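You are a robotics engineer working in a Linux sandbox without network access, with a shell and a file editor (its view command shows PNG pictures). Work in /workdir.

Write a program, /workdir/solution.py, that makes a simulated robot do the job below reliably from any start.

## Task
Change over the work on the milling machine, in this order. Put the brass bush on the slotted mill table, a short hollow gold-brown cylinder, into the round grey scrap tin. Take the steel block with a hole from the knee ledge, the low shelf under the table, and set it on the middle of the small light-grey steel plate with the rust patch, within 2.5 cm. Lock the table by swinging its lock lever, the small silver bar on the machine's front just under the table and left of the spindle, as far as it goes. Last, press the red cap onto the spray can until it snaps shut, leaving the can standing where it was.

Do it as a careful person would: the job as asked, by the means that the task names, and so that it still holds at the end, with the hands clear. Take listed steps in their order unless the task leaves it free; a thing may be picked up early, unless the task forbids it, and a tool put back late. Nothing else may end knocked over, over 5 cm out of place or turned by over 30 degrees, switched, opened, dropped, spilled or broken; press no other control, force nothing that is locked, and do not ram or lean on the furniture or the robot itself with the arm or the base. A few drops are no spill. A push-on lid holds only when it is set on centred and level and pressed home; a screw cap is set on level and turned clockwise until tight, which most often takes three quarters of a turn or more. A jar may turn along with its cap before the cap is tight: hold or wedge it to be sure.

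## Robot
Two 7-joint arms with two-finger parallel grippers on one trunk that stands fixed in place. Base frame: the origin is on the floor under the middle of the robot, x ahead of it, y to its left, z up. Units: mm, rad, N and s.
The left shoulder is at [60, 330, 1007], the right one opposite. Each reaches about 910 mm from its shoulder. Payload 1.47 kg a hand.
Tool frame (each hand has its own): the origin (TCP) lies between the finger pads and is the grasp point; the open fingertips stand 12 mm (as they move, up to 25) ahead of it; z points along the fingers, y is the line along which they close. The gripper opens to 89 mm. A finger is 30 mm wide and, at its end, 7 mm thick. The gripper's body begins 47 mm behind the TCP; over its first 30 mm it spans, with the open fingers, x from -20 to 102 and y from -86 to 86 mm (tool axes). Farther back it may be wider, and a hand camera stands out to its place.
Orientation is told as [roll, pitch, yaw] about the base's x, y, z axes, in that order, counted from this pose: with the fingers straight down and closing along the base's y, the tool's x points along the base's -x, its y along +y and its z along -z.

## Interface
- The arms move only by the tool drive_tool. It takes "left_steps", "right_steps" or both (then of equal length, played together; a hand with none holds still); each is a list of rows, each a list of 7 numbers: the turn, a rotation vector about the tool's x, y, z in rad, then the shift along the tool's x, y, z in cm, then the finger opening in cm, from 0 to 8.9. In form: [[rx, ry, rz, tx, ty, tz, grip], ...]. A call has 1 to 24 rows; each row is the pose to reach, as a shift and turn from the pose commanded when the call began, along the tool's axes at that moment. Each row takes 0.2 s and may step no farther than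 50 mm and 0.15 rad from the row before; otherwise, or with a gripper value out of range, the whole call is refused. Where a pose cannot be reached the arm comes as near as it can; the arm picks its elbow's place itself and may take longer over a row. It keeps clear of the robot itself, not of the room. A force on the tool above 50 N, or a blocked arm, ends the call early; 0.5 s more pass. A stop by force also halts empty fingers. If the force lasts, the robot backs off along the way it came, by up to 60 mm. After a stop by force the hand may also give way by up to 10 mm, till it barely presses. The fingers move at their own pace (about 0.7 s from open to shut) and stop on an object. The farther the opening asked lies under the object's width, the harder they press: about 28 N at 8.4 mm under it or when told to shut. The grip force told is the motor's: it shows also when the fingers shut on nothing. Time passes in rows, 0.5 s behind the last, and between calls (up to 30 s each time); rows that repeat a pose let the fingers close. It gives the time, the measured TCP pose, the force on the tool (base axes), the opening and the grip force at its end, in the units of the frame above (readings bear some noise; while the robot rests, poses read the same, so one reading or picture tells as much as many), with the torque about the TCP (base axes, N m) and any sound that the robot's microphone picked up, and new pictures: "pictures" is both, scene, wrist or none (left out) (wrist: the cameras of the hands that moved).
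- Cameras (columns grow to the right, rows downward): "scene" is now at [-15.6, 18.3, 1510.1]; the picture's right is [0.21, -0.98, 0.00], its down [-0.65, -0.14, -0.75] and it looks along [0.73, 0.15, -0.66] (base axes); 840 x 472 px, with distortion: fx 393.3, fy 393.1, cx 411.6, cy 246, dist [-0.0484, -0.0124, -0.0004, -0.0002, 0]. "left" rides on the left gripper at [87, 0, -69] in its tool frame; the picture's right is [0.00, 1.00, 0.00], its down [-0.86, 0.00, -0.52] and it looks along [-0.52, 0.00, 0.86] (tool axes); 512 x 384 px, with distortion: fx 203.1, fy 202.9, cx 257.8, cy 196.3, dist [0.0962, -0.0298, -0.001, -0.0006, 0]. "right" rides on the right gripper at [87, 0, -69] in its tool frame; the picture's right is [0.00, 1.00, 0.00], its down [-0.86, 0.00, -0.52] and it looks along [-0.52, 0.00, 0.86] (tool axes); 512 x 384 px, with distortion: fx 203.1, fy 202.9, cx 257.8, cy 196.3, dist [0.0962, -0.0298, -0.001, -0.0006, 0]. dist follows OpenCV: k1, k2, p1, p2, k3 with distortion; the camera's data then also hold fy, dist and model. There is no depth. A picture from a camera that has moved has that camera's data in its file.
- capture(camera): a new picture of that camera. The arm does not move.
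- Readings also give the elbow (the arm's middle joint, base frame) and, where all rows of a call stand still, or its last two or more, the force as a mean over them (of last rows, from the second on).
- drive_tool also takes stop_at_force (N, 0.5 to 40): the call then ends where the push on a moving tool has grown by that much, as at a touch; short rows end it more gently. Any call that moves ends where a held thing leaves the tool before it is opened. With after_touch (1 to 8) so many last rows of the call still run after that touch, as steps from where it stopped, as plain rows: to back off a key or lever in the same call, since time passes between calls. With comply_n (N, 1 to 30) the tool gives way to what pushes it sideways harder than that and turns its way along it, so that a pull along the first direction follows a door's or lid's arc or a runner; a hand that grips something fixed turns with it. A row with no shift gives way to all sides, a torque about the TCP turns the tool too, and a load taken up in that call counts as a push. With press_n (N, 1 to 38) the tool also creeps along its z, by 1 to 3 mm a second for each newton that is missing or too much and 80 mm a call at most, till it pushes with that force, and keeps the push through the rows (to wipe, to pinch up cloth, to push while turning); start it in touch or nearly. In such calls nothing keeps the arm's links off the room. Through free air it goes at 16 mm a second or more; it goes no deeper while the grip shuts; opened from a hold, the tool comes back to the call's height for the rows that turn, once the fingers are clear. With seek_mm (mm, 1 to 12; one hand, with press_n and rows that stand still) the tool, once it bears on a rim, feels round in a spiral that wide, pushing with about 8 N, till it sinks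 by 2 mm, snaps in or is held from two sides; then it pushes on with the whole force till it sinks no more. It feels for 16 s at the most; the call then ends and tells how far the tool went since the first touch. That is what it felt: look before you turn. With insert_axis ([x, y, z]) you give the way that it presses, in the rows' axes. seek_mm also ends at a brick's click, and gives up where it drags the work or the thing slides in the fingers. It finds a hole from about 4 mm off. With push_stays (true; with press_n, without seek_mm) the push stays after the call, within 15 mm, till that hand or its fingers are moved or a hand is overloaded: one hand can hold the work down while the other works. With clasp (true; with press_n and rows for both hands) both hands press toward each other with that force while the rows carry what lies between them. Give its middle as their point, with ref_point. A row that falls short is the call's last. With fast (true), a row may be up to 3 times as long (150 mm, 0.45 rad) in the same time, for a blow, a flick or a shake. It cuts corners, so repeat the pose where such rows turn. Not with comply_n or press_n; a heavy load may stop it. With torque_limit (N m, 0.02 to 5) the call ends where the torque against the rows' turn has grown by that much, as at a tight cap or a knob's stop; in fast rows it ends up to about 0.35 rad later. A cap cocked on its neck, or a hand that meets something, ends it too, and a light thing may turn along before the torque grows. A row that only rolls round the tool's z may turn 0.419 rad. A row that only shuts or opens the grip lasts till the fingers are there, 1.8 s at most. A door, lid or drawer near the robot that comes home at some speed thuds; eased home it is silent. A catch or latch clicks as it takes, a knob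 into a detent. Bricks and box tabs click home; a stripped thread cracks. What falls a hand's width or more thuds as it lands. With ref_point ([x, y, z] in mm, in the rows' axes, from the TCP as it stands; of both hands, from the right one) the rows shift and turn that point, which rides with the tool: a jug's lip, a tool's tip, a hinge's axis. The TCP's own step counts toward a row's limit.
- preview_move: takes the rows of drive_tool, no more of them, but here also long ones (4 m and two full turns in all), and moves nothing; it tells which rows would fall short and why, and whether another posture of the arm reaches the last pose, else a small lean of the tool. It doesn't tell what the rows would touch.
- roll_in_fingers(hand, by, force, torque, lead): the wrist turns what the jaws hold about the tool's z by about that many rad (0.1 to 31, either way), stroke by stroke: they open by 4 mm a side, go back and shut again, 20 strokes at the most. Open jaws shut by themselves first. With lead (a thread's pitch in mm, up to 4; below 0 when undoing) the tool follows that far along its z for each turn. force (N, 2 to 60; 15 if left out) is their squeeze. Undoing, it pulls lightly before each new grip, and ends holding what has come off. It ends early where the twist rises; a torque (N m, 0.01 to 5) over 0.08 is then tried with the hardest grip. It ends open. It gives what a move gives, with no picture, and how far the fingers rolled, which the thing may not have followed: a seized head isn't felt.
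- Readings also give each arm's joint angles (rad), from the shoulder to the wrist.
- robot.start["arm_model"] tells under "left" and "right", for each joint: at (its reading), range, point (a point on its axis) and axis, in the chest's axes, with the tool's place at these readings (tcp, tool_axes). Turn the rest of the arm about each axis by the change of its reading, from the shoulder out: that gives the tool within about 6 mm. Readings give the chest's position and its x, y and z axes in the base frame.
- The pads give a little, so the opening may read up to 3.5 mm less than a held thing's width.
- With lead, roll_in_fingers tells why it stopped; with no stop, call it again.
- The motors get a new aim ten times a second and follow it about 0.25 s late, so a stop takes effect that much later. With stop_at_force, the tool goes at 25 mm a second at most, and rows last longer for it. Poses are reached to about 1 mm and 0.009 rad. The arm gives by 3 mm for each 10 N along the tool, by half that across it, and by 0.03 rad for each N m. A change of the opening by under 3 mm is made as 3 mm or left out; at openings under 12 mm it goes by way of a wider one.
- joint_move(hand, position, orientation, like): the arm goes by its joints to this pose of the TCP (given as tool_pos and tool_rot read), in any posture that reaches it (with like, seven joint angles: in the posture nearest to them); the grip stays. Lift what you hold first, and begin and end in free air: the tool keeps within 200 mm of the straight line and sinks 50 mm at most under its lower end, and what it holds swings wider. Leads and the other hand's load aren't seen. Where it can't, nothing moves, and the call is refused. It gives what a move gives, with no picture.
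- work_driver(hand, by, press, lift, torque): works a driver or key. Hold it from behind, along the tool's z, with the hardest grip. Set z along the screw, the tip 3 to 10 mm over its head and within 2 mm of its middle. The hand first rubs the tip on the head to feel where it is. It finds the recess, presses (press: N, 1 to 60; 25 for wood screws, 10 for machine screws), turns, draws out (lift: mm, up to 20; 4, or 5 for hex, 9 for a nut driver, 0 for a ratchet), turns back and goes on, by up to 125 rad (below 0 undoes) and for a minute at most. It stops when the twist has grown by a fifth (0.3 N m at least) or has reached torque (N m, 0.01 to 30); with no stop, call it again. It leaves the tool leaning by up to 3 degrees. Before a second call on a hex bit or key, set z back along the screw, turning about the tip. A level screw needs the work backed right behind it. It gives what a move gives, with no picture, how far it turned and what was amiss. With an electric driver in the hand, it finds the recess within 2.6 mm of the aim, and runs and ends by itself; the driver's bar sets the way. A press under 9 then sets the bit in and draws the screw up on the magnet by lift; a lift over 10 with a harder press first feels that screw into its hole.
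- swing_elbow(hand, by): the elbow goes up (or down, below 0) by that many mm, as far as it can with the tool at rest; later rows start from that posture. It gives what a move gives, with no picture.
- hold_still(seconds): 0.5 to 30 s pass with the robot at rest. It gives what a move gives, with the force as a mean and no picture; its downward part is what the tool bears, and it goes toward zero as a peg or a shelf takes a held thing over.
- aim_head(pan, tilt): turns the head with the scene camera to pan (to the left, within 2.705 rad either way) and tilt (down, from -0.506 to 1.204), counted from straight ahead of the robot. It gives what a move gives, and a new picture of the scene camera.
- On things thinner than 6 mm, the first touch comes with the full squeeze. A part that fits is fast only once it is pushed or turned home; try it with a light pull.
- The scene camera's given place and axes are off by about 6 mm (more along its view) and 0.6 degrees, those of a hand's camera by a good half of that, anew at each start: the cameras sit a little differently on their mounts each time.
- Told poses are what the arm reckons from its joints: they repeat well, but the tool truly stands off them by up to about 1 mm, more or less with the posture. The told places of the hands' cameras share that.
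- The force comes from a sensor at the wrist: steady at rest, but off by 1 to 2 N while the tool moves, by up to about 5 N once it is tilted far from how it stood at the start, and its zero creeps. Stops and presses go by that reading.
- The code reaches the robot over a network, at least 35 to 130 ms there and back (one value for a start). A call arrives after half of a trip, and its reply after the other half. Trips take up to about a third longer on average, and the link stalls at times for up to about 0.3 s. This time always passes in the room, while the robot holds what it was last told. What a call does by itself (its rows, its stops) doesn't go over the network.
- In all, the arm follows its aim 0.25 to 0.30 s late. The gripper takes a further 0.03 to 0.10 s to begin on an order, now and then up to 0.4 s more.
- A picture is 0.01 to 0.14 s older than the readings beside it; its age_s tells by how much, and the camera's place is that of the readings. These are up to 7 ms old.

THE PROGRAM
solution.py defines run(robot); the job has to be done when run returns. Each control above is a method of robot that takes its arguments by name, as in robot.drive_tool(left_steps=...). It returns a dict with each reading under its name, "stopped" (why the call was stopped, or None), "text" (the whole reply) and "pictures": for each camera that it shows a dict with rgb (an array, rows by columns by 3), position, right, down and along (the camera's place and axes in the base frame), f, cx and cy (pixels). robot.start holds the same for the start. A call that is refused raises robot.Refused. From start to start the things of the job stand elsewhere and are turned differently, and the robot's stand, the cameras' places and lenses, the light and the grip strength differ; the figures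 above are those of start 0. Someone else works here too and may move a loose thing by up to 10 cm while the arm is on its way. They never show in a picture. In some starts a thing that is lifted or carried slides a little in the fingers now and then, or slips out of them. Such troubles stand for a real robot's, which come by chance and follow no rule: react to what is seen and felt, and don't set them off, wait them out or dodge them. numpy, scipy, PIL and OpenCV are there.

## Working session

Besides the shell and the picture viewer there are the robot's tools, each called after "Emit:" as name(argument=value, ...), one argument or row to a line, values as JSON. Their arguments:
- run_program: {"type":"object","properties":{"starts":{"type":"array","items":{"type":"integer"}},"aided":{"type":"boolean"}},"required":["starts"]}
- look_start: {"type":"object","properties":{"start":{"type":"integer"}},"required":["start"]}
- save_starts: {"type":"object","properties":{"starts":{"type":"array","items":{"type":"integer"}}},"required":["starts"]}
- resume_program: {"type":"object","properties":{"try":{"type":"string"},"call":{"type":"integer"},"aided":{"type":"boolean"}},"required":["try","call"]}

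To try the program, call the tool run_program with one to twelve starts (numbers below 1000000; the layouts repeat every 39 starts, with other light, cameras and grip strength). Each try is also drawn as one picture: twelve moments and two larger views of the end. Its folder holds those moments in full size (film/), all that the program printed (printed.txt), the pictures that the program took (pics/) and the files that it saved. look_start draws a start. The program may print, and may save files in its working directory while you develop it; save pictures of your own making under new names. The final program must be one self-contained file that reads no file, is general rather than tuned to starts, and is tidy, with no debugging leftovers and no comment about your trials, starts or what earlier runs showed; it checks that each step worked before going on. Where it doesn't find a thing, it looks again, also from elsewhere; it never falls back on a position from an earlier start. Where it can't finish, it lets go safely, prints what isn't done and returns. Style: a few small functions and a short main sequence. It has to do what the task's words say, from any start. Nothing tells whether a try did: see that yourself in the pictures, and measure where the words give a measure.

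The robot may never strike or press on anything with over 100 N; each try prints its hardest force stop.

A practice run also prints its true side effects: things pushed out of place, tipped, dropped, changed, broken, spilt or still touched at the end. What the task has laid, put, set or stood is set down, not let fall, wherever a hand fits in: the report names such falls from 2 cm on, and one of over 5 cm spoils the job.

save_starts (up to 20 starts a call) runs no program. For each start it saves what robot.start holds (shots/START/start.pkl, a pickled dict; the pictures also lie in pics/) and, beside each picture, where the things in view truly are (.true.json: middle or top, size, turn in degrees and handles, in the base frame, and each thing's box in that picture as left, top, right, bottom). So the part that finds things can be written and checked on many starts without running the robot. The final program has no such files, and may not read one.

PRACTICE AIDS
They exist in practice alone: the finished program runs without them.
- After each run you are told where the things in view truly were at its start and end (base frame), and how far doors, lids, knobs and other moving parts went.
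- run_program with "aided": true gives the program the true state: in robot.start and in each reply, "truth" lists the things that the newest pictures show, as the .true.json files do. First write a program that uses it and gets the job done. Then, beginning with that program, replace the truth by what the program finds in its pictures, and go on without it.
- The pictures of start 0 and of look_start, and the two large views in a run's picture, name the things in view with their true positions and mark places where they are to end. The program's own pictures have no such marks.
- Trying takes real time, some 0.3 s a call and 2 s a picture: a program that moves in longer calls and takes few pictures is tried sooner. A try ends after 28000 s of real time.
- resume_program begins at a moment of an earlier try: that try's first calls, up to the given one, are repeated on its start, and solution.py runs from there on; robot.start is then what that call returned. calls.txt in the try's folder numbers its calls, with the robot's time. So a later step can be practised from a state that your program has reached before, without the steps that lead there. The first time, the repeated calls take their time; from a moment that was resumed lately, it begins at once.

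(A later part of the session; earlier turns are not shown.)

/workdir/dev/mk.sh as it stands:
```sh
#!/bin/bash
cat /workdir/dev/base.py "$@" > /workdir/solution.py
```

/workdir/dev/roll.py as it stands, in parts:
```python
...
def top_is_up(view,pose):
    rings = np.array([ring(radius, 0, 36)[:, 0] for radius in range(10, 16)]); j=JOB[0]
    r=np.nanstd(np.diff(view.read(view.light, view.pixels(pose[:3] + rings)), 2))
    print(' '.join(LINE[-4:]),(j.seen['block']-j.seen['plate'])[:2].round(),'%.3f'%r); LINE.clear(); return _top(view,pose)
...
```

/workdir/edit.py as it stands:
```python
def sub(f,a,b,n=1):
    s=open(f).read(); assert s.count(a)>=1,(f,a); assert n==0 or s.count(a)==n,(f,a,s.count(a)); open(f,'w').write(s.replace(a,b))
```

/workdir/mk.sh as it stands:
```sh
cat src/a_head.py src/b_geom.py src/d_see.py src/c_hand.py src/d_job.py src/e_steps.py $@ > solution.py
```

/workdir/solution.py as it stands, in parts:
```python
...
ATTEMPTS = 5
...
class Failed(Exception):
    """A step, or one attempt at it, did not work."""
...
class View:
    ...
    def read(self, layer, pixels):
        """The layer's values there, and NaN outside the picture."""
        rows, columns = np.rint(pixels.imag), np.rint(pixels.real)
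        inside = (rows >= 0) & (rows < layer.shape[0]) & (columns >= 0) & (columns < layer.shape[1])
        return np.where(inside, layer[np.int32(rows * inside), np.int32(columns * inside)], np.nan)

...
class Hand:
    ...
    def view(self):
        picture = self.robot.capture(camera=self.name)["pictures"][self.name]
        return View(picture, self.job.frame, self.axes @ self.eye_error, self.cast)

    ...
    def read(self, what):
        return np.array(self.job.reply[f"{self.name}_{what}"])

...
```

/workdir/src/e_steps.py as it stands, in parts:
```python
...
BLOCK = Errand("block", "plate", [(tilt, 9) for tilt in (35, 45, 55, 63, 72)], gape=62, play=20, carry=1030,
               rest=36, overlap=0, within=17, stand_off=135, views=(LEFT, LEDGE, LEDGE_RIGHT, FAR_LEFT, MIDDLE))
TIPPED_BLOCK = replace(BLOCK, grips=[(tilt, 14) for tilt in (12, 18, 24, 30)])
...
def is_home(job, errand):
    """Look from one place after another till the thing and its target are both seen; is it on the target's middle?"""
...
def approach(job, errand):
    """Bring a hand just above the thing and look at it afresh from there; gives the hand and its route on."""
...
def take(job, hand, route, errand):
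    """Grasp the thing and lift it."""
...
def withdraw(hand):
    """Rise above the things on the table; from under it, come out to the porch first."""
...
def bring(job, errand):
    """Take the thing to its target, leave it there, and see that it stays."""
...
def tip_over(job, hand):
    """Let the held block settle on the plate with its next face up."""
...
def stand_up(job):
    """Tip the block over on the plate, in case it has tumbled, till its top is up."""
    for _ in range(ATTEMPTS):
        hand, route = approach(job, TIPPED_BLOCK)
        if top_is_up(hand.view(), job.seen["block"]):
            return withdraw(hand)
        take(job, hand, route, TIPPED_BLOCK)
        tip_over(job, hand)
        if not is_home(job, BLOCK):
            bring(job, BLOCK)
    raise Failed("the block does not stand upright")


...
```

```bash
cd /workdir && cat dev/roll.py; echo ------; cat dev/res2.py; echo -----; cat sb.py; echo ----; cat edit.py; ls; ls tries 2>/dev/null | tail -5
```

```text
np.set_printoptions(suppress=True)
_find,_top,_tip=find,top_is_up,tip_over
LINE=[]
def find(view,kind):
    r=_find(view,kind)
    if 'block' in JOB[0].touched and r[0] is not None:
        if kind is KINDS['block']: LINE.append(f"U{r[1]:.2f}")
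        if kind is TUMBLED['block'][0]: LINE.append(f"S{r[1]:.2f}")
    return r
def top_is_up(view,pose):
    rings = np.array([ring(radius, 0, 36)[:, 0] for radius in range(10, 16)]); j=JOB[0]
    r=np.nanstd(np.diff(view.read(view.light, view.pixels(pose[:3] + rings)), 2))
    print(' '.join(LINE[-4:]),(j.seen['block']-j.seen['plate'])[:2].round(),'%.3f'%r); LINE.clear(); return _top(view,pose)
JOB=[]
def upset(job):
    hand,route=approach(job,TIPPED_BLOCK); top_is_up(hand.view(),job.seen['block']); take(job,hand,route,TIPPED_BLOCK); tip_over(job,hand)
def run(robot):
    job=Job(robot); JOB.append(job)
    if attempt(job,find_work) and attempt(job,scrap_bush) and attempt(job,set_block):
        attempt(job,upset)
        print(attempt(job,set_block))
------


import pickle
class Proxy:
    def __init__(s,robot,start): s._r=robot; s.start=start
    def __getattr__(s,k): return getattr(s._r,k)
def run(robot):
    for n in (419,241):
        st=pickle.load(open(f'/workdir/shots/{n}/start.pkl','rb'))
        if np.allclose(st['chest position'],robot.start['chest position'],atol=.05) and n==START: break
    job=Job(Proxy(robot,st)); job.reply=robot.start
    job.frame=Frame(*pickle.load(open(f'/workdir/v/cache_{RUN}.pkl','rb'))[1]); job.touched={'bush','block'}
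    for h in job.hands: h.parked=h.name!=HAND
    print(attempt(job,set_block),job.seen.get('block'),job.kinds['block'] is KINDS['block'])
    if FULL: print(attempt(job,lock_table),attempt(job,cap_can),attempt(job,park))
_find,_held=find,find_held
def find(view,kind):
    r=_find(view,kind)
    if kind is KINDS['block'] or kind in [k for k in TUMBLED['block'] if k is kind]: print('  find',kind is KINDS['block'],None if r[0] is None else r[0].round(1),round(float(r[1]),2))
    return r
def find_held(view,kind,hand):
    r=_held(view,kind,hand); print('  held',r[0].round(1),round(float(r[1]),2),hand.read('gripper_width')); return r
START,RUN,HAND,FULL=419,'039_start419','left',True
_speckle,_tip=speckle,tip_over
def speckle(view,pose):
    r=_speckle(view,pose); print('  speckle',round(float(r),3)); return r
def tip_over(job,hand):
    print('tip',hand.name,'tilt',round(math.degrees(math.acos(-hand.axes[2,2]))),hand.read('joint angles').round(2)); _tip(job,hand); print('   ->',hand.read('joint angles').round(2))
np.set_printoptions(suppress=True)
FULL=False
-----
"evaluate tumbled block model on saved run pictures"
import sys,glob,json,os,pickle,time,multiprocessing as mp,types
from PIL import Image
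exec(open('src/a_head.py').read()+open('src/b_geom.py').read()+open('src/d_see.py').read())
cv2.setNumThreads(1)
CAM=np.array([[0,1,0],[-0.856,0,-0.517],[-0.517,0,0.856]])
def pic(p):
    j=json.load(open(p[:-4]+'.json')); j['rgb']=np.array(Image.open(p).convert('RGB')); return j
def axes_of(j): return np.array([j['right'],j['down'],j['along']]).T@CAM
def setup(r):
    f='cache_'+os.path.basename(r)+'.pkl'; f='v/'+f
    if os.path.exists(f): return pickle.load(open(f,'rb'))
    cal={}
    for h in('left','right'):
        j=pic(f'{r}/pics/000_{h}.png'); A=axes_of(j)
        cal[h]=calibrate(View(j,Frame()),types.SimpleNamespace(axes=A,place=np.array(j['position'])-A@[87,0,-69]))
    vs=[]
    for n,h in(('001','left'),('002','right')):
        j=pic(f'{r}/pics/{n}_{h}.png'); vs.append(View(j,Frame(),axes_of(j)@cal[h][0],cal[h][1]))
    fr,q=find_machine(vs); out=(cal,(fr.origin[0],fr.origin[1],fr.yaw)); pickle.dump(out,open(f,'wb')); return out
def view(r,p):
    cal,fr=setup(r); fr=Frame(*fr); h=p[:-4].split('_')[-1]; j=pic(p)
    return View(j,fr,fr.axes.T@axes_of(j)@cal[h][0],cal[h][1])
SIDE=Kind(42,42,math.pi,0.4,[ON_LEDGE,ON_TABLE,ON_PLATE],sides(20,17,8),[(ring(13,0,12),STEEL)])
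if __name__=='__main__':
    r='runs/039_start419'
    for n in('078','082','085','090','095','102','105'):
        v=view(r,f'{r}/pics/{n}_left.png')
        for g in (ON_LEDGE,ON_TABLE,ON_PLATE):
            t=time.time(); p,f=find(v,replace(SIDE,grounds=[g])); print(n,g[4],None if p is None else p.round(2),round(float(f),2),round(time.time()-t,1))
        print('   tint',v.read(v.tint,v.pixels(np.array([[-212,56,770.]]))))
SIDE2=TUMBLED["block"][0]
----
def sub(f,a,b,n=1):
    s=open(f).read(); assert s.count(a)>=1,(f,a); assert n==0 or s.count(a)==n,(f,a,s.count(a)); open(f,'w').write(s.replace(a,b))
cam.py
capm.py
cases.py
chk.py
cp.py
dbg.py
dev
dims.py
ds.py
edit.py
ev.py
evm.py
fake.py
final_v1.py
final_v2.py
final_v3.py
fing.py
fing2.py
fp.py
frames.py
holds.py
hv.py
hv2.py
hv3.py
kin.py
lg.py
lg2.py
log.pkl
lv.py
lv2.py
lv3.py
mk.sh
mka.sh
mm.py
mont.py
ortho.py
ov.py
p22.py
pics
pics_mont.py
plan.py
plb.py
plb2.py
plev.py
plx.py
psing.py
runs
sb.py
sb2.py
shots
show.py
slips.py
solution.py
sp.py
sp2.py
src
src_v1
src_v2
src_v3
src_v4
src_v5
start0
t1.py
t10.py
t2.py
t3.py
t4.py
t5.py
t6.py
t7.py
t8.py
t9.py
tab.py
tb.py
tn.py
tn2.py
tr.py
v
zb.py
zc.py
```

```bash
cd /workdir && python - <<'E'
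from edit import sub
sub('src/e_steps.py','''    """Tip the block over on the plate, in case it has tumbled, till its top is up."""
    for _ in range(ATTEMPTS):
        hand, route = approach(job, TIPPED_BLOCK)
        if top_is_up(hand.view(), job.seen["block"]):
            return withdraw(hand)
        take(job, hand, route, TIPPED_BLOCK)
        tip_over(job, hand)
        if not is_home(job, BLOCK):
            bring(job, BLOCK)
    raise Failed("the block does not stand upright")
''','''    """Tip the block over on the plate, in case it has tumbled, till its top is up and it is on the middle."""
    for _ in range(ATTEMPTS):
        hand, route = approach(job, TIPPED_BLOCK)
        upright = top_is_up(hand.view(), job.seen["block"])
        if upright:
            withdraw(hand)
        else:
            take(job, hand, route, TIPPED_BLOCK)
            tip_over(job, hand)
        if not is_home(job, BLOCK):
            bring(job, BLOCK)
        if upright:
            return
    raise Failed("the block does not stand upright")
''')
E
sh mk.sh dev/roll.py; python -c "import ast;ast.parse(open('solution.py').read())" && echo ok
```

```text
ok
```

Emit:
run_program(
  starts=[412],
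)

```text
start 412: the program ran to its end; ended at 392 s after 203 calls; force stops 0; side effects: none; picture: runs/047_start412/film.png
truly, at the start (base frame, mm): blind bush middle [565.0, 238.0, 978.0], turned -90.0 degrees; scrap tin middle [609.0, 368.0, 970.0], turned -171.0 degrees; half-chamfered steel block middle [441.0, 173.0, 747.0], turned 152.0 degrees; steel plate middle [565.0, 238.0, 948.0], turned -90.0 degrees; table lock lever middle [470.0, 165.0, 815.0], turned to 0.0 degrees (shut 0.0, open 70.0); penetrating oil can middle [691.0, -286.0, 1021.0], turned 93.0 degrees; mains switch middle [458.0, -25.0, 1422.0], turned to 90.0 degrees (shut 0.0, open 90.0); quill lock lever middle [593.0, -98.0, 1332.0], turned to 0.0 degrees (shut 0.0, open 80.0); lid middle [505.0, -130.0, 963.0], turned -90.0 degrees; spindle middle [625.0, 30.0, 1168.0], turned to 0.0 degrees (shut 0.0, open 360.0); quill middle [625.0, 30.0, 1292.0], slid to -0.0 (shut 0.0, open 60.0); mill table middle [599.0, 54.0, 911.0], slid to 0.0 (shut -60.0, open 60.0); saddle lock lever middle [463.0, -172.0, 805.0], turned to 0.0 degrees (shut 0.0, open 70.0); flat file middle [631.0, -376.0, 947.0], turned -94.0 degrees
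truly, at the end (base frame, mm): blind bush middle [607.0, 366.0, 974.0], turned -75.0 degrees; scrap tin middle [607.0, 367.0, 970.0], turned -170.0 degrees; half-chamfered steel block middle [562.0, 238.0, 974.0], turned 65.0 degrees; steel plate middle [565.0, 238.0, 948.0], turned -90.0 degrees; table lock lever middle [470.0, 165.0, 815.0], turned to 0.0 degrees (shut 0.0, open 70.0); penetrating oil can middle [691.0, -286.0, 1021.0], turned 93.0 degrees; red tray middle [230.0, -920.0, 914.0], turned -91.0 degrees; spindle middle [625.0, 30.0, 1168.0], turned to 0.0 degrees (shut 0.0, open 360.0); quill middle [625.0, 30.0, 1292.0], slid to -0.0 (shut 0.0, open 60.0); mill table middle [599.0, 54.0, 911.0], slid to 0.0 (shut -60.0, open 60.0); green tray middle [-50.0, -920.0, 914.0], turned -89.0 degrees; mains switch middle [458.0, -25.0, 1422.0], turned to 90.0 degrees (shut 0.0, open 90.0); left table handwheel middle [558.0, 585.0, 873.0], turned to 0.0 degrees (shut 0.0, open 360.0)
truly, parts that move: table lock lever turns from 0 (shut) to 70 (open) degrees: 0 at the start, 0 to 0 on the way, 0 at the end; mains switch turns from 0 (shut) to 90 (open) degrees: 90 at the start, 90 to 90 on the way, 90 at the end; quill lock lever turns from 0 (shut) to 80 (open) degrees: 0 at the start, 0 to 0 on the way, 0 at the end; spindle turns from 0 (shut) to 360 (open) degrees: 0 at the start, 0 to 0 on the way, 0 at the end; quill slides from 0 (shut) to 60 (open) mm: -0 at the start, -0 to -0 on the way, -0 at the end; mill table slides from -60 (shut) to 60 (open) mm: 0 at the start, 0 to 0 on the way, 0 at the end; saddle lock lever turns from 0 (shut) to 70 (open) degrees: 0 at the start, 0 to 0 on the way, 0 at the end; left table handwheel turns from 0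 (shut) to 360 (open) degrees: 0 at the start, 0 to 0 on the way, 0 at the end
U0.71 S0.42 U0.65 S0.42 [-0. -0.] 0.187
U0.43 S0.70 U0.37 S0.51 [-2.  1.] 0.078
U0.69 S0.41 U0.57 S0.33 [-4.  2.] 0.066
U0.23 S0.72 U0.42 S0.51 [-10.   5.] 0.062
U0.70 S0.44 U0.68 S0.35 [-2. -3.] 0.287
True
```

```bash
cd /workdir && sh mk.sh && cp solution.py final_v4.py && rm -rf src_v6 && cp -r src src_v6 && awk 'length>120' solution.py | wc -l && python -m pyflakes solution.py 2>&1 | head; grep -n "open(\|pickle\|truth\|print(" solution.py; wc -l solution.py
```

```text
0
python3.13: No module named pyflakes
1018:            print(f"{step.__name__}: {trouble}")
1038:    print("Not done: " + "; ".join(words for _, words in steps) if steps else "All done.")
1038 solution.py
```

Emit:
run_program(
  starts=[430,431,432,433,434,435,436,437,438,439,440,441],
)

```text
start 430: the program ran to its end; ended at 262 s after 155 calls; force stops 0; side effects: none; picture: runs/048_start430/film.png
truly, at the start (base frame, mm): blind bush middle [665.0, 233.0, 978.0], turned -90.0 degrees; scrap tin middle [589.0, 386.0, 970.0], turned -102.0 degrees; half-chamfered steel block middle [519.0, 174.0, 746.0], turned -45.0 degrees; steel plate middle [665.0, 233.0, 948.0], turned -90.0 degrees; table lock lever middle [570.0, 165.0, 815.0], turned to 0.0 degrees (shut 0.0, open 70.0); penetrating oil can middle [746.0, -201.0, 1021.0], turned 77.0 degrees; quill lock lever middle [693.0, -98.0, 1332.0], turned to 0.0 degrees (shut 0.0, open 80.0); quill middle [725.0, 30.0, 1292.0], slid to -0.0 (shut 0.0, open 60.0); spindle middle [725.0, 30.0, 1168.0], turned to 0.0 degrees (shut 0.0, open 360.0); lid middle [605.0, -130.0, 963.0], turned -90.0 degrees
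truly, at the end (base frame, mm): blind bush middle [586.0, 386.0, 974.0], turned -73.0 degrees; scrap tin middle [586.0, 386.0, 970.0], turned -103.0 degrees; half-chamfered steel block middle [664.0, 232.0, 974.0], turned -47.0 degrees; steel plate middle [665.0, 233.0, 948.0], turned -90.0 degrees; table lock lever middle [570.0, 172.0, 806.0], turned to 70.0 degrees (shut 0.0, open 70.0); penetrating oil can middle [744.0, -202.0, 1021.0], turned 77.0 degrees; green tray middle [50.0, -920.0, 914.0], turned -89.0 degrees
truly, parts that move: table lock lever turns from 0 (shut) to 70 (open) degrees: 0 at the start, 0 to 70 on the way, 70 at the end; quill lock lever turns from 0 (shut) to 80 (open) degrees: 0 at the start, 0 to 0 on the way, 0 at the end; quill slides from 0 (shut) to 60 (open) mm: -0 at the start, -0 to -0 on the way, -0 at the end; spindle turns from 0 (shut) to 360 (open) degrees: 0 at the start, 0 to 0 on the way, 0 at the end; saddle lock lever turns from 0 (shut) to 70 (open) degrees: 0 at the start, 0 to 0 on the way, 0 at the end; mill table slides from -60 (shut) to 60 (open) mm: 0 at the start, 0 to 0 on the way, 0 at the end; right table handwheel turns from 0 (shut) to 360 (open) degrees: 0 at the start, 0 to 0 on the way, 0 at the end; left table handwheel turns from 0 (shut) to 360 (open) degrees: 0 at the start, 0 to 0 on the way, 0 at the end
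All done.

start 431: the program ran to its end; ended at 249 s after 142 calls; force stops 0; side effects: none; picture: runs/048_start431/film.png
truly, at the start (base frame, mm): blind bush middle [665.0, 253.0, 978.0], turned -90.0 degrees; scrap tin middle [714.0, 394.0, 970.0], turned -170.0 degrees; half-chamfered steel block middle [492.0, 165.0, 746.0], turned -76.0 degrees; steel plate middle [665.0, 253.0, 948.0], turned -90.0 degrees; table lock lever middle [570.0, 165.0, 815.0], turned to 0.0 degrees (shut 0.0, open 70.0); penetrating oil can middle [642.0, -286.0, 1021.0], turned -100.0 degrees; mains switch middle [558.0, -25.0, 1422.0], turned to 90.0 degrees (shut 0.0, open 90.0); speed dial middle [558.0, -25.0, 1475.0], turned to 0.0 degrees (shut -50.0, open 50.0); quill lock lever middle [693.0, -98.0, 1332.0], turned to 0.0 degrees (shut 0.0, open 80.0); quill middle [725.0, 30.0, 1292.0], slid to -0.0 (shut 0.0, open 60.0); lid middle [605.0, -130.0, 963.0], turned -90.0 degrees; spindle middle [725.0, 30.0, 1168.0], turned to 0.0 degrees (shut 0.0, open 360.0)
truly, at the end (base frame, mm): blind bush middle [715.0, 394.0, 974.0], turned -77.0 degrees; scrap tin middle [713.0, 394.0, 970.0], turned -170.0 degrees; half-chamfered steel block middle [662.0, 252.0, 974.0], turned -98.0 degrees; steel plate middle [665.0, 253.0, 948.0], turned -90.0 degrees; table lock lever middle [570.0, 172.0, 806.0], turned to 70.0 degrees (shut 0.0, open 70.0); penetrating oil can middle [641.0, -286.0, 1021.0], turned -100.0 degrees; green tray middle [50.0, -920.0, 914.0], turned -89.0 degrees
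truly, parts that move: table lock lever turns from 0 (shut) to 70 (open) degrees: 0 at the start, 0 to 70 on the way, 70 at the end; mains switch turns from 0 (shut) to 90 (open) degrees: 90 at the start, 90 to 90 on the way, 90 at the end; speed dial turns from -50 (shut) to 50 (open) degrees: 0 at the start, 0 to 0 on the way, 0 at the end; quill lock lever turns from 0 (shut) to 80 (open) degrees: 0 at the start, 0 to 0 on the way, 0 at the end; quill slides from 0 (shut) to 60 (open) mm: -0 at the start, -0 to -0 on the way, -0 at the end; spindle turns from 0 (shut) to 360 (open) degrees: 0 at the start, 0 to 0 on the way, 0 at the end; mill table slides from -60 (shut) to 60 (open) mm: 0 at the start, 0 to 0 on the way, 0 at the end; saddle lock lever turns from 0 (shut) to 70 (open) degrees: 0 at the start, 0 to 0 on the way, 0 at the end
All done.

start 432: the program ran to its end; ended at 271 s after 158 calls; force stops 0; side effects: none; picture: runs/048_start432/film.png
truly, at the start (base frame, mm): blind bush middle [615.0, 296.0, 978.0], turned -90.0 degrees; scrap tin middle [595.0, 444.0, 970.0], turned -90.0 degrees; half-chamfered steel block middle [476.0, 221.0, 746.0], turned 58.0 degrees; steel plate middle [615.0, 296.0, 948.0], turned -90.0 degrees; table lock lever middle [520.0, 215.0, 815.0], turned to 0.0 degrees (shut 0.0, open 70.0); penetrating oil can middle [661.0, -236.0, 1021.0], turned -113.0 degrees; quill lock lever middle [643.0, -48.0, 1332.0], turned to 0.0 degrees (shut 0.0, open 80.0); quill middle [675.0, 80.0, 1292.0], slid to -0.0 (shut 0.0, open 60.0); lid middle [555.0, -80.0, 963.0], turned -90.0 degrees; spindle middle [675.0, 80.0, 1168.0], turned to 0.0 degrees (shut 0.0, open 360.0)
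truly, at the end (base frame, mm): blind bush middle [594.0, 447.0, 974.0], turned -74.0 degrees; scrap tin middle [593.0, 445.0, 970.0], turned -90.0 degrees; half-chamfered steel block middle [615.0, 296.0, 974.0], turned 49.0 degrees; steel plate middle [615.0, 296.0, 948.0], turned -90.0 degrees; table lock lever middle [520.0, 222.0, 806.0], turned to 70.0 degrees (shut 0.0, open 70.0); penetrating oil can middle [659.0, -236.0, 1021.0], turned -113.0 degrees; raw steel block middle [235.0, -790.0, 922.0], turned -98.0 degrees; red tray middle [280.0, -870.0, 914.0], turned -91.0 degrees; green tray middle [0.0, -870.0, 914.0], turned -89.0 degrees
truly, parts that move: table lock lever turns from 0 (shut) to 70 (open) degrees: 0 at the start, 0 to 70 on the way, 70 at the end; quill lock lever turns from 0 (shut) to 80 (open) degrees: 0 at the start, 0 to 0 on the way, 0 at the end; quill slides from 0 (shut) to 60 (open) mm: -0 at the start, -0 to -0 on the way, -0 at the end; spindle turns from 0 (shut) to 360 (open) degrees: 0 at the start, 0 to 0 on the way, 0 at the end; saddle lock lever turns from 0 (shut) to 70 (open) degrees: 0 at the start, 0 to 0 on the way, 0 at the end; mill table slides from -60 (shut) to 60 (open) mm: 0 at the start, 0 to 0 on the way, 0 at the end; right table handwheel turns from 0 (shut) to 360 (open) degrees: 0 at the start, 0 to 0 on the way, 0 at the end; left table handwheel turns from 0 (shut) to 360 (open) degrees: 0 at the start, 0 to 0 on the way, 0 at the end
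All done.

start 433: the program ran to its end; ended at 245 s after 143 calls; force stops 0; side effects: none; picture: runs/048_start433/film.png
truly, at the start (base frame, mm): blind bush middle [715.0, 247.0, 978.0], turned -90.0 degrees; scrap tin middle [795.0, 377.0, 970.0], turned 18.0 degrees; half-chamfered steel block middle [542.0, 165.0, 746.0], turned -76.0 degrees; steel plate middle [715.0, 247.0, 948.0], turned -90.0 degrees; table lock lever middle [620.0, 165.0, 815.0], turned to 0.0 degrees (shut 0.0, open 70.0); penetrating oil can middle [666.0, -289.0, 1021.0], turned -159.0 degrees; mains switch middle [608.0, -25.0, 1422.0], turned to 90.0 degrees (shut 0.0, open 90.0); lid middle [655.0, -130.0, 963.0], turned -90.0 degrees; quill lock lever middle [743.0, -98.0, 1332.0], turned to 0.0 degrees (shut 0.0, open 80.0); spindle middle [775.0, 30.0, 1168.0], turned to 0.0 degrees (shut 0.0, open 360.0); quill middle [775.0, 30.0, 1292.0], slid to -0.0 (shut 0.0, open 60.0)
truly, at the end (base frame, mm): blind bush middle [795.0, 377.0, 974.0], turned -77.0 degrees; scrap tin middle [793.0, 379.0, 970.0], turned 17.0 degrees; half-chamfered steel block middle [715.0, 246.0, 974.0], turned -98.0 degrees; steel plate middle [715.0, 247.0, 948.0], turned -90.0 degrees; table lock lever middle [620.0, 172.0, 806.0], turned to 70.0 degrees (shut 0.0, open 70.0); penetrating oil can middle [664.0, -289.0, 1021.0], turned -159.0 degrees; green tray middle [100.0, -920.0, 914.0], turned -89.0 degrees; raw steel block middle [423.0, -840.0, 922.0], turned -89.0 degrees; plug gauge middle [-76.0, -849.0, 908.0], turned -75.0 degrees; red tray middle [380.0, -920.0, 914.0], turned -91.0 degrees; raw steel block middle [423.0, -920.0, 922.0], turned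 -86.0 degrees
truly, parts that move: table lock lever turns from 0 (shut) to 70 (open) degrees: 0 at the start, 0 to 70 on the way, 70 at the end; mains switch turns from 0 (shut) to 90 (open) degrees: 90 at the start, 90 to 90 on the way, 90 at the end; quill lock lever turns from 0 (shut) to 80 (open) degrees: 0 at the start, 0 to 0 on the way, 0 at the end; spindle turns from 0 (shut) to 360 (open) degrees: 0 at the start, 0 to 0 on the way, 0 at the end; quill slides from 0 (shut) to 60 (open) mm: -0 at the start, -0 to -0 on the way, -0 at the end; saddle lock lever turns from 0 (shut) to 70 (open) degrees: 0 at the start, 0 to 0 on the way, 0 at the end; mill table slides from -60 (shut) to 60 (open) mm: 0 at the start, 0 to 0 on the way, 0 at the end; right table handwheel turns from 0 (shut) to 360 (open) degrees: 0 at the start, 0 to 0 on the way, 0 at the end
All done.

start 434: the program ran to its end; ended at 255 s after 147 calls; force stops 0; side effects: none; picture: runs/048_start434/film.png
truly, at the start (base frame, mm): blind bush middle [715.0, 176.0, 978.0], turned -90.0 degrees; scrap tin middle [759.0, 377.0, 970.0], turned 163.0 degrees; half-chamfered steel block middle [586.0, 174.0, 747.0], turned -38.0 degrees; steel plate middle [715.0, 176.0, 948.0], turned -90.0 degrees; table lock lever middle [620.0, 165.0, 815.0], turned to 0.0 degrees (shut 0.0, open 70.0); penetrating oil can middle [665.0, -257.0, 1021.0], turned -63.0 degrees; mains switch middle [608.0, -25.0, 1422.0], turned to 90.0 degrees (shut 0.0, open 90.0); speed dial middle [608.0, -25.0, 1475.0], turned to 0.0 degrees (shut -50.0, open 50.0); lid middle [655.0, -130.0, 963.0], turned -90.0 degrees; quill lock lever middle [743.0, -98.0, 1332.0], turned to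 0.0 degrees (shut 0.0, open 80.0); spindle middle [775.0, 30.0, 1168.0], turned to 0.0 degrees (shut 0.0, open 360.0); quill middle [775.0, 30.0, 1292.0], slid to -0.0 (shut 0.0, open 60.0)
truly, at the end (base frame, mm): blind bush middle [756.0, 380.0, 974.0], turned -73.0 degrees; scrap tin middle [756.0, 379.0, 970.0], turned 163.0 degrees; half-chamfered steel block middle [716.0, 176.0, 974.0], turned -14.0 degrees; steel plate middle [715.0, 176.0, 948.0], turned -90.0 degrees; table lock lever middle [620.0, 172.0, 806.0], turned to 70.0 degrees (shut 0.0, open 70.0); penetrating oil can middle [664.0, -258.0, 1021.0], turned -64.0 degrees; green tray middle [100.0, -920.0, 914.0], turned -89.0 degrees; raw steel block middle [423.0, -840.0, 922.0], turned -89.0 degrees; plug gauge middle [-76.0, -849.0, 908.0], turned -75.0 degrees; red tray middle [380.0, -920.0, 914.0], turned -91.0 degrees
truly, parts that move: table lock lever turns from 0 (shut) to 70 (open) degrees: 0 at the start, 0 to 70 on the way, 70 at the end; mains switch turns from 0 (shut) to 90 (open) degrees: 90 at the start, 90 to 90 on the way, 90 at the end; speed dial turns from -50 (shut) to 50 (open) degrees: 0 at the start, 0 to 0 on the way, 0 at the end; quill lock lever turns from 0 (shut) to 80 (open) degrees: 0 at the start, 0 to 0 on the way, 0 at the end; spindle turns from 0 (shut) to 360 (open) degrees: 0 at the start, 0 to 0 on the way, 0 at the end; quill slides from 0 (shut) to 60 (open) mm: -0 at the start, -0 to -0 on the way, -0 at the end; saddle lock lever turns from 0 (shut) to 70 (open) degrees: 0 at the start, 0 to 0 on the way, 0 at the end; mill table slides from -60 (shut) to 60 (open) mm: 0 at the start, 0 to 0 on the way, 0 at the end
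All done.

start 435: the program ran to its end; ended at 267 s after 151 calls; force stops 0; side effects: none; picture: runs/048_start435/film.png
truly, at the start (base frame, mm): blind bush middle [715.0, 246.0, 978.0], turned -90.0 degrees; scrap tin middle [735.0, 395.0, 970.0], turned -180.0 degrees; half-chamfered steel block middle [584.0, 166.0, 747.0], turned -88.0 degrees; steel plate middle [715.0, 246.0, 948.0], turned -90.0 degrees; table lock lever middle [620.0, 165.0, 815.0], turned to 0.0 degrees (shut 0.0, open 70.0); penetrating oil can middle [759.0, -216.0, 1021.0], turned 97.0 degrees; lid middle [655.0, -130.0, 963.0], turned -90.0 degrees; spindle middle [775.0, 30.0, 1168.0], turned to 0.0 degrees (shut 0.0, open 360.0); quill middle [775.0, 30.0, 1292.0], slid to -0.0 (shut 0.0, open 60.0)
truly, at the end (base frame, mm): blind bush middle [731.0, 398.0, 974.0], turned -78.0 degrees; scrap tin middle [732.0, 397.0, 970.0], turned 178.0 degrees; half-chamfered steel block middle [715.0, 244.0, 974.0], turned -48.0 degrees; steel plate middle [715.0, 246.0, 948.0], turned -90.0 degrees; table lock lever middle [620.0, 172.0, 806.0], turned to 70.0 degrees (shut 0.0, open 70.0); penetrating oil can middle [759.0, -216.0, 1021.0], turned 97.0 degrees; green tray middle [100.0, -920.0, 914.0], turned -89.0 degrees; plug gauge middle [-76.0, -849.0, 908.0], turned -75.0 degrees
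truly, parts that move: table lock lever turns from 0 (shut) to 70 (open) degrees: 0 at the start, 0 to 70 on the way, 70 at the end; spindle turns from 0 (shut) to 360 (open) degrees: 0 at the start, 0 to 0 on the way, 0 at the end; quill slides from 0 (shut) to 60 (open) mm: -0 at the start, -0 to -0 on the way, -0 at the end; saddle lock lever turns from 0 (shut) to 70 (open) degrees: 0 at the start, 0 to 0 on the way, 0 at the end; mill table slides from -60 (shut) to 60 (open) mm: 0 at the start, 0 to 0 on the way, 0 at the end; right table handwheel turns from 0 (shut) to 360 (open) degrees: 0 at the start, 0 to 0 on the way, 0 at the end; left table handwheel turns from 0 (shut) to 360 (open) degrees: 0 at the start, 0 to 0 on the way, 0 at the end; saddle slides from -20 (shut) to 40 (open) mm: 0 at the start, 0 to 0 on the way, 0 at the end
All done.

start 436: the program ran to its end; ended at 295 s after 165 calls; force stops 0; side effects: none; picture: runs/048_start436/film.png
truly, at the start (base frame, mm): blind bush middle [608.0, -311.0, 978.0], turned -135.0 degrees; scrap tin middle [733.0, -246.0, 970.0], turned -157.0 degrees; half-chamfered steel block middle [498.0, -260.0, 746.0], turned 143.0 degrees; steel plate middle [608.0, -311.0, 948.0], turned -135.0 degrees; table lock lever middle [555.0, -322.0, 815.0], turned to 0.0 degrees (shut 0.0, open 70.0); penetrating oil can middle [367.0, -755.0, 1021.0], turned 83.0 degrees; quill lock lever middle [456.0, -595.0, 1332.0], turned to 0.0 degrees (shut 0.0, open 80.0)
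truly, at the end (base frame, mm): blind bush middle [732.0, -248.0, 974.0], turned -129.0 degrees; scrap tin middle [731.0, -247.0, 970.0], turned -157.0 degrees; half-chamfered steel block middle [608.0, -312.0, 974.0], turned 131.0 degrees; steel plate middle [608.0, -311.0, 948.0], turned -135.0 degrees; table lock lever middle [560.0, -317.0, 806.0], turned to 70.0 degrees (shut 0.0, open 70.0); penetrating oil can middle [366.0, -754.0, 1021.0], turned 83.0 degrees; flat file middle [287.0, -818.0, 947.0], turned -139.0 degrees; right table handwheel middle [172.0, -858.0, 858.0], turned to 0.0 degrees (shut 0.0, open 360.0)
truly, parts that move: table lock lever turns from 0 (shut) to 70 (open) degrees: 0 at the start, 0 to 70 on the way, 70 at the end; quill lock lever turns from 0 (shut) to 80 (open) degrees: 0 at the start, 0 to 0 on the way, 0 at the end; spindle turns from 0 (shut) to 360 (open) degrees: 0 at the start, 0 to 0 on the way, 0 at the end; saddle lock lever turns from 0 (shut) to 70 (open) degrees: 0 at the start, 0 to 0 on the way, 0 at the end; feed lever turns from 0 (shut) to 66 (open) degrees: -0 at the start, -0 to -0 on the way, -0 at the end; mill table slides from -60 (shut) to 60 (open) mm: 0 at the start, 0 to 0 on the way, 0 at the end; right table handwheel turns from 0 (shut) to 360 (open) degrees: 0 at the start, 0 to 0 on the way, 0 at the end; orange air gun trigger turns from 0 (shut) to 14 (open) degrees: -0 at the start, -0 to -0 on the way, -0 at the end
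All done.

start 437: the program ran to its end; ended at 246 s after 142 calls; force stops 0; side effects: none; picture: runs/048_start437/film.png
truly, at the start (base frame, mm): blind bush middle [665.0, 184.0, 978.0], turned -90.0 degrees; scrap tin middle [589.0, 367.0, 970.0], turned 170.0 degrees; half-chamfered steel block middle [492.0, 165.0, 746.0], turned -76.0 degrees; steel plate middle [665.0, 184.0, 948.0], turned -90.0 degrees; table lock lever middle [570.0, 165.0, 815.0], turned to 0.0 degrees (shut 0.0, open 70.0); penetrating oil can middle [637.0, -278.0, 1021.0], turned 108.0 degrees; lid middle [605.0, -130.0, 963.0], turned -90.0 degrees; quill middle [725.0, 30.0, 1292.0], slid to -0.0 (shut 0.0, open 60.0); spindle middle [725.0, 30.0, 1168.0], turned to 0.0 degrees (shut 0.0, open 360.0)
truly, at the end (base frame, mm): blind bush middle [590.0, 365.0, 974.0], turned -73.0 degrees; scrap tin middle [589.0, 366.0, 970.0], turned 170.0 degrees; half-chamfered steel block middle [664.0, 185.0, 974.0], turned -104.0 degrees; steel plate middle [665.0, 184.0, 948.0], turned -90.0 degrees; table lock lever middle [570.0, 172.0, 806.0], turned to 70.0 degrees (shut 0.0, open 70.0); penetrating oil can middle [637.0, -279.0, 1021.0], turned 108.0 degrees; green tray middle [50.0, -920.0, 914.0], turned -89.0 degrees
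truly, parts that move: table lock lever turns from 0 (shut) to 70 (open) degrees: 0 at the start, 0 to 70 on the way, 70 at the end; quill slides from 0 (shut) to 60 (open) mm: -0 at the start, -0 to -0 on the way, -0 at the end; spindle turns from 0 (shut) to 360 (open) degrees: 0 at the start, 0 to 0 on the way, 0 at the end; saddle lock lever turns from 0 (shut) to 70 (open) degrees: 0 at the start, 0 to 0 on the way, 0 at the end; mill table slides from -60 (shut) to 60 (open) mm: 0 at the start, 0 to 0 on the way, 0 at the end; right table handwheel turns from 0 (shut) to 360 (open) degrees: 0 at the start, 0 to 0 on the way, 0 at the end; left table handwheel turns from 0 (shut) to 360 (open) degrees: 0 at the start, 0 to 0 on the way, 0 at the end; saddle slides from -20 (shut) to 40 (open) mm: 0 at the start, 0 to 0 on the way, 0 at the end
All done.

start 438: the program ran to its end; ended at 267 s after 152 calls; force stops 0; side effects: none; picture: runs/048_start438/film.png
truly, at the start (base frame, mm): blind bush middle [665.0, 279.0, 978.0], turned -90.0 degrees; scrap tin middle [650.0, 446.0, 970.0], turned 178.0 degrees; half-chamfered steel block middle [515.0, 223.0, 746.0], turned 92.0 degrees; steel plate middle [665.0, 279.0, 948.0], turned -90.0 degrees; table lock lever middle [570.0, 215.0, 815.0], turned to 0.0 degrees (shut 0.0, open 70.0); penetrating oil can middle [766.0, -192.0, 1021.0], turned -163.0 degrees; mains switch middle [558.0, 25.0, 1422.0], turned to 90.0 degrees (shut 0.0, open 90.0); speed dial middle [558.0, 25.0, 1475.0], turned to 0.0 degrees (shut -50.0, open 50.0); lid middle [605.0, -80.0, 963.0], turned -90.0 degrees; quill lock lever middle [693.0, -48.0, 1332.0], turned to 0.0 degrees (shut 0.0,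 open 80.0); spindle middle [725.0, 80.0, 1168.0], turned to 0.0 degrees (shut 0.0, open 360.0); quill middle [725.0, 80.0, 1292.0], slid to -0.0 (shut 0.0, open 60.0); saddle lock lever middle [563.0, -122.0, 805.0], turned to 0.0 degrees (shut 0.0, open 70.0)
truly, at the end (base frame, mm): blind bush middle [650.0, 448.0, 974.0], turned -74.0 degrees; scrap tin middle [648.0, 447.0, 970.0], turned 177.0 degrees; half-chamfered steel block middle [664.0, 278.0, 974.0], turned 135.0 degrees; steel plate middle [665.0, 279.0, 948.0], turned -90.0 degrees; table lock lever middle [570.0, 222.0, 806.0], turned to 70.0 degrees (shut 0.0, open 70.0); penetrating oil can middle [765.0, -192.0, 1021.0], turned -163.0 degrees; raw steel block middle [285.0, -790.0, 922.0], turned -98.0 degrees; green tray middle [50.0, -870.0, 914.0], turned -89.0 degrees; red tray middle [330.0, -870.0, 914.0], turned -91.0 degrees; plug gauge middle [-126.0, -799.0, 908.0], turned -75.0 degrees
truly, parts that move: table lock lever turns from 0 (shut) to 70 (open) degrees: 0 at the start, 0 to 70 on the way, 70 at the end; mains switch turns from 0 (shut) to 90 (open) degrees: 90 at the start, 90 to 90 on the way, 90 at the end; speed dial turns from -50 (shut) to 50 (open) degrees: 0 at the start, 0 to 0 on the way, 0 at the end; quill lock lever turns from 0 (shut) to 80 (open) degrees: 0 at the start, 0 to 0 on the way, 0 at the end; spindle turns from 0 (shut) to 360 (open) degrees: 0 at the start, 0 to 0 on the way, 0 at the end; quill slides from 0 (shut) to 60 (open) mm: -0 at the start, -0 to -0 on the way, -0 at the end; saddle lock lever turns from 0 (shut) to 70 (open) degrees: 0 at the start, 0 to 0 on the way, 0 at the end; mill table slides from -60 (shut) to 60 (open) mm: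 0 at the start, 0 to 0 on the way, 0 at the end
All done.

start 439: the program ran to its end; ended at 240 s after 144 calls; force stops 0; side effects: none; picture: runs/048_start439/film.png
truly, at the start (base frame, mm): blind bush middle [602.0, 206.0, 978.0], turned -90.0 degrees; scrap tin middle [587.0, 401.0, 970.0], turned -173.0 degrees; half-chamfered steel block middle [492.0, 165.0, 746.0], turned -76.0 degrees; steel plate middle [602.0, 206.0, 948.0], turned -90.0 degrees; table lock lever middle [570.0, 165.0, 815.0], turned to 0.0 degrees (shut 0.0, open 70.0); penetrating oil can middle [713.0, -165.0, 1021.0], turned 113.0 degrees; quill lock lever middle [693.0, -98.0, 1332.0], turned to 0.0 degrees (shut 0.0, open 80.0); lid middle [605.0, -130.0, 963.0], turned -90.0 degrees; spindle middle [725.0, 30.0, 1168.0], turned to 0.0 degrees (shut 0.0, open 360.0); quill middle [725.0, 30.0, 1292.0], slid to -0.0 (shut 0.0, open 60.0)
truly, at the end (base frame, mm): blind bush middle [586.0, 400.0, 974.0], turned -69.0 degrees; scrap tin middle [586.0, 401.0, 970.0], turned -173.0 degrees; half-chamfered steel block middle [601.0, 206.0, 974.0], turned -103.0 degrees; steel plate middle [602.0, 206.0, 948.0], turned -90.0 degrees; table lock lever middle [570.0, 172.0, 806.0], turned to 70.0 degrees (shut 0.0, open 70.0); penetrating oil can middle [711.0, -164.0, 1021.0], turned 112.0 degrees; green tray middle [50.0, -920.0, 914.0], turned -89.0 degrees
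truly, parts that move: table lock lever turns from 0 (shut) to 70 (open) degrees: 0 at the start, 0 to 70 on the way, 70 at the end; quill lock lever turns from 0 (shut) to 80 (open) degrees: 0 at the start, 0 to 0 on the way, 0 at the end; spindle turns from 0 (shut) to 360 (open) degrees: 0 at the start, 0 to 0 on the way, 0 at the end; quill slides from 0 (shut) to 60 (open) mm: -0 at the start, -0 to -0 on the way, -0 at the end; saddle lock lever turns from 0 (shut) to 70 (open) degrees: 0 at the start, 0 to 0 on the way, 0 at the end; mill table slides from -60 (shut) to 60 (open) mm: 0 at the start, 0 to 0 on the way, 0 at the end; right table handwheel turns from 0 (shut) to 360 (open) degrees: 0 at the start, 0 to 0 on the way, 0 at the end; left table handwheel turns from 0 (shut) to 360 (open) degrees: 0 at the start, 0 to 0 on the way, 0 at the end
All done.

start 440: the program ran to its end; ended at 248 s after 145 calls; force stops 0; side effects: none; picture: runs/048_start440/film.png
truly, at the start (base frame, mm): blind bush middle [665.0, 303.0, 978.0], turned -90.0 degrees; scrap tin middle [645.0, 451.0, 970.0], turned -90.0 degrees; half-chamfered steel block middle [492.0, 215.0, 746.0], turned -76.0 degrees; steel plate middle [665.0, 303.0, 948.0], turned -90.0 degrees; table lock lever middle [570.0, 215.0, 815.0], turned to 0.0 degrees (shut 0.0, open 70.0); penetrating oil can middle [777.0, -120.0, 1021.0], turned -150.0 degrees; mains switch middle [558.0, 25.0, 1422.0], turned to 90.0 degrees (shut 0.0, open 90.0); quill lock lever middle [693.0, -48.0, 1332.0], turned to 0.0 degrees (shut 0.0, open 80.0); lid middle [605.0, -80.0, 963.0], turned -90.0 degrees; quill middle [725.0, 80.0, 1292.0], slid to -0.0 (shut 0.0, open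 60.0); spindle middle [725.0, 80.0, 1168.0], turned to 0.0 degrees (shut 0.0, open 360.0)
truly, at the end (base frame, mm): blind bush middle [645.0, 453.0, 974.0], turned -75.0 degrees; scrap tin middle [645.0, 452.0, 970.0], turned -90.0 degrees; half-chamfered steel block middle [665.0, 302.0, 974.0], turned -92.0 degrees; steel plate middle [665.0, 303.0, 948.0], turned -90.0 degrees; table lock lever middle [570.0, 222.0, 806.0], turned to 70.0 degrees (shut 0.0, open 70.0); penetrating oil can middle [777.0, -120.0, 1021.0], turned -150.0 degrees; raw steel block middle [373.0, -790.0, 922.0], turned -89.0 degrees; green tray middle [50.0, -870.0, 914.0], turned -89.0 degrees; red tray middle [330.0, -870.0, 914.0], turned -91.0 degrees; raw steel block middle [373.0, -870.0, 922.0], turned -86.0 degrees; plug gauge middle [-126.0, -799.0, 908.0], turned -75.0 degrees
truly, parts that move: table lock lever turns from 0 (shut) to 70 (open) degrees: 0 at the start, 0 to 70 on the way, 70 at the end; mains switch turns from 0 (shut) to 90 (open) degrees: 90 at the start, 90 to 90 on the way, 90 at the end; quill lock lever turns from 0 (shut) to 80 (open) degrees: 0 at the start, 0 to 0 on the way, 0 at the end; quill slides from 0 (shut) to 60 (open) mm: -0 at the start, -0 to -0 on the way, -0 at the end; spindle turns from 0 (shut) to 360 (open) degrees: 0 at the start, 0 to 0 on the way, 0 at the end; saddle lock lever turns from 0 (shut) to 70 (open) degrees: 0 at the start, 0 to 0 on the way, 0 at the end; mill table slides from -60 (shut) to 60 (open) mm: 0 at the start, 0 to 0 on the way, 0 at the end; right table handwheel turns from 0 (shut) to 360 (open) degrees: 0 at the start, 0 to 0 on the way, 0 at the end
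All done.

start 441: the program ran to its end; ended at 314 s after 176 calls; force stops 0; side effects: none; picture: runs/048_start441/film.png
truly, at the start (base frame, mm): blind bush middle [665.0, 254.0, 978.0], turned -90.0 degrees; scrap tin middle [645.0, 403.0, 970.0], turned -90.0 degrees; half-chamfered steel block middle [532.0, 170.0, 747.0], turned 63.0 degrees; steel plate middle [665.0, 254.0, 948.0], turned -90.0 degrees; table lock lever middle [570.0, 165.0, 815.0], turned to 0.0 degrees (shut 0.0, open 70.0); penetrating oil can middle [708.0, -255.0, 1021.0], turned 174.0 degrees; quill lock lever middle [693.0, -98.0, 1332.0], turned to 0.0 degrees (shut 0.0, open 80.0); lid middle [605.0, -130.0, 963.0], turned -90.0 degrees; quill middle [725.0, 30.0, 1292.0], slid to -0.0 (shut 0.0, open 60.0); spindle middle [725.0, 30.0, 1168.0], turned to 0.0 degrees (shut 0.0, open 360.0)
truly, at the end (base frame, mm): blind bush middle [646.0, 405.0, 974.0], turned -69.0 degrees; scrap tin middle [645.0, 403.0, 970.0], turned -90.0 degrees; half-chamfered steel block middle [664.0, 253.0, 974.0], turned 83.0 degrees; steel plate middle [665.0, 254.0, 948.0], turned -90.0 degrees; table lock lever middle [570.0, 172.0, 806.0], turned to 70.0 degrees (shut 0.0, open 70.0); penetrating oil can middle [706.0, -255.0, 1021.0], turned 174.0 degrees; raw steel block middle [373.0, -840.0, 922.0], turned -89.0 degrees; green tray middle [50.0, -920.0, 914.0], turned -89.0 degrees; red tray middle [330.0, -920.0, 914.0], turned -91.0 degrees
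truly, parts that move: table lock lever turns from 0 (shut) to 70 (open) degrees: 0 at the start, 0 to 70 on the way, 70 at the end; quill lock lever turns from 0 (shut) to 80 (open) degrees: 0 at the start, 0 to 0 on the way, 0 at the end; quill slides from 0 (shut) to 60 (open) mm: -0 at the start, -0 to -0 on the way, -0 at the end; spindle turns from 0 (shut) to 360 (open) degrees: 0 at the start, 0 to 0 on the way, 0 at the end; saddle lock lever turns from 0 (shut) to 70 (open) degrees: 0 at the start, 0 to 0 on the way, 0 at the end; mill table slides from -60 (shut) to 60 (open) mm: 0 at the start, 0 to 0 on the way, 0 at the end; right table handwheel turns from 0 (shut) to 360 (open) degrees: 0 at the start, 0 to 0 on the way, 0 at the end; left table handwheel turns from 0 (shut) to 360 (open) degrees: 0 at the start, 0 to 0 on the way, 0 at the end
set_block: the left hand did not get through (stopped in row 6 (left hand): the held thing left the tool; the commanded pose is now the measured one)
All done.
```

```bash
cd /workdir && export OMP_NUM_THREADS=1 && cat capm.py && python capm.py '048_*' && grep -c snap runs/048_*/calls.txt | tr '\n' ' '
```

```text
import sys,glob,re,json,numpy as np,cv2
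from PIL import Image, ImageDraw
runs=sorted(glob.glob('runs/'+sys.argv[1]))
tiles=[]
for r in runs:
    p=sorted(glob.glob(r+'/pics/*.png'))[-1]
    im=np.array(Image.open(p).convert('RGB')).astype(float)
    lg=np.log(cv2.GaussianBlur(im,(0,0),2)+8)
    red=((lg[...,0]-lg[...,1])>0.6)&((lg[...,0]-lg[...,2])>0.6)
    n,l,st,c=cv2.connectedComponentsWithStats(red.astype(np.uint8))
    k=1+st[1:,4].argmax() if n>1 else 0
    x,y=c[k]
    t=Image.open(p).convert('RGB').crop((int(x-50),int(y-45),int(x+50),int(y+85))).resize((250,325),Image.LANCZOS)
    ImageDraw.Draw(t).text((3,3),r.split('start')[1],fill='yellow')
    tiles.append(t)
W=6; H=(len(tiles)+W-1)//W
m=Image.new('RGB',(250*W,325*H))
for i,t in enumerate(tiles): m.paste(t,(250*(i%W),325*(i//W)))
m.save('v/a.png')
runs/048_start430/calls.txt:0 runs/048_start431/calls.txt:0 runs/048_start432/calls.txt:0 runs/048_start433/calls.txt:0 runs/048_start434/calls.txt:0 runs/048_start435/calls.txt:0 runs/048_start436/calls.txt:0 runs/048_start437/calls.txt:0 runs/048_start438/calls.txt:0 runs/048_start439/calls.txt:0 runs/048_start440/calls.txt:0 runs/048_start441/calls.txt:0 
```

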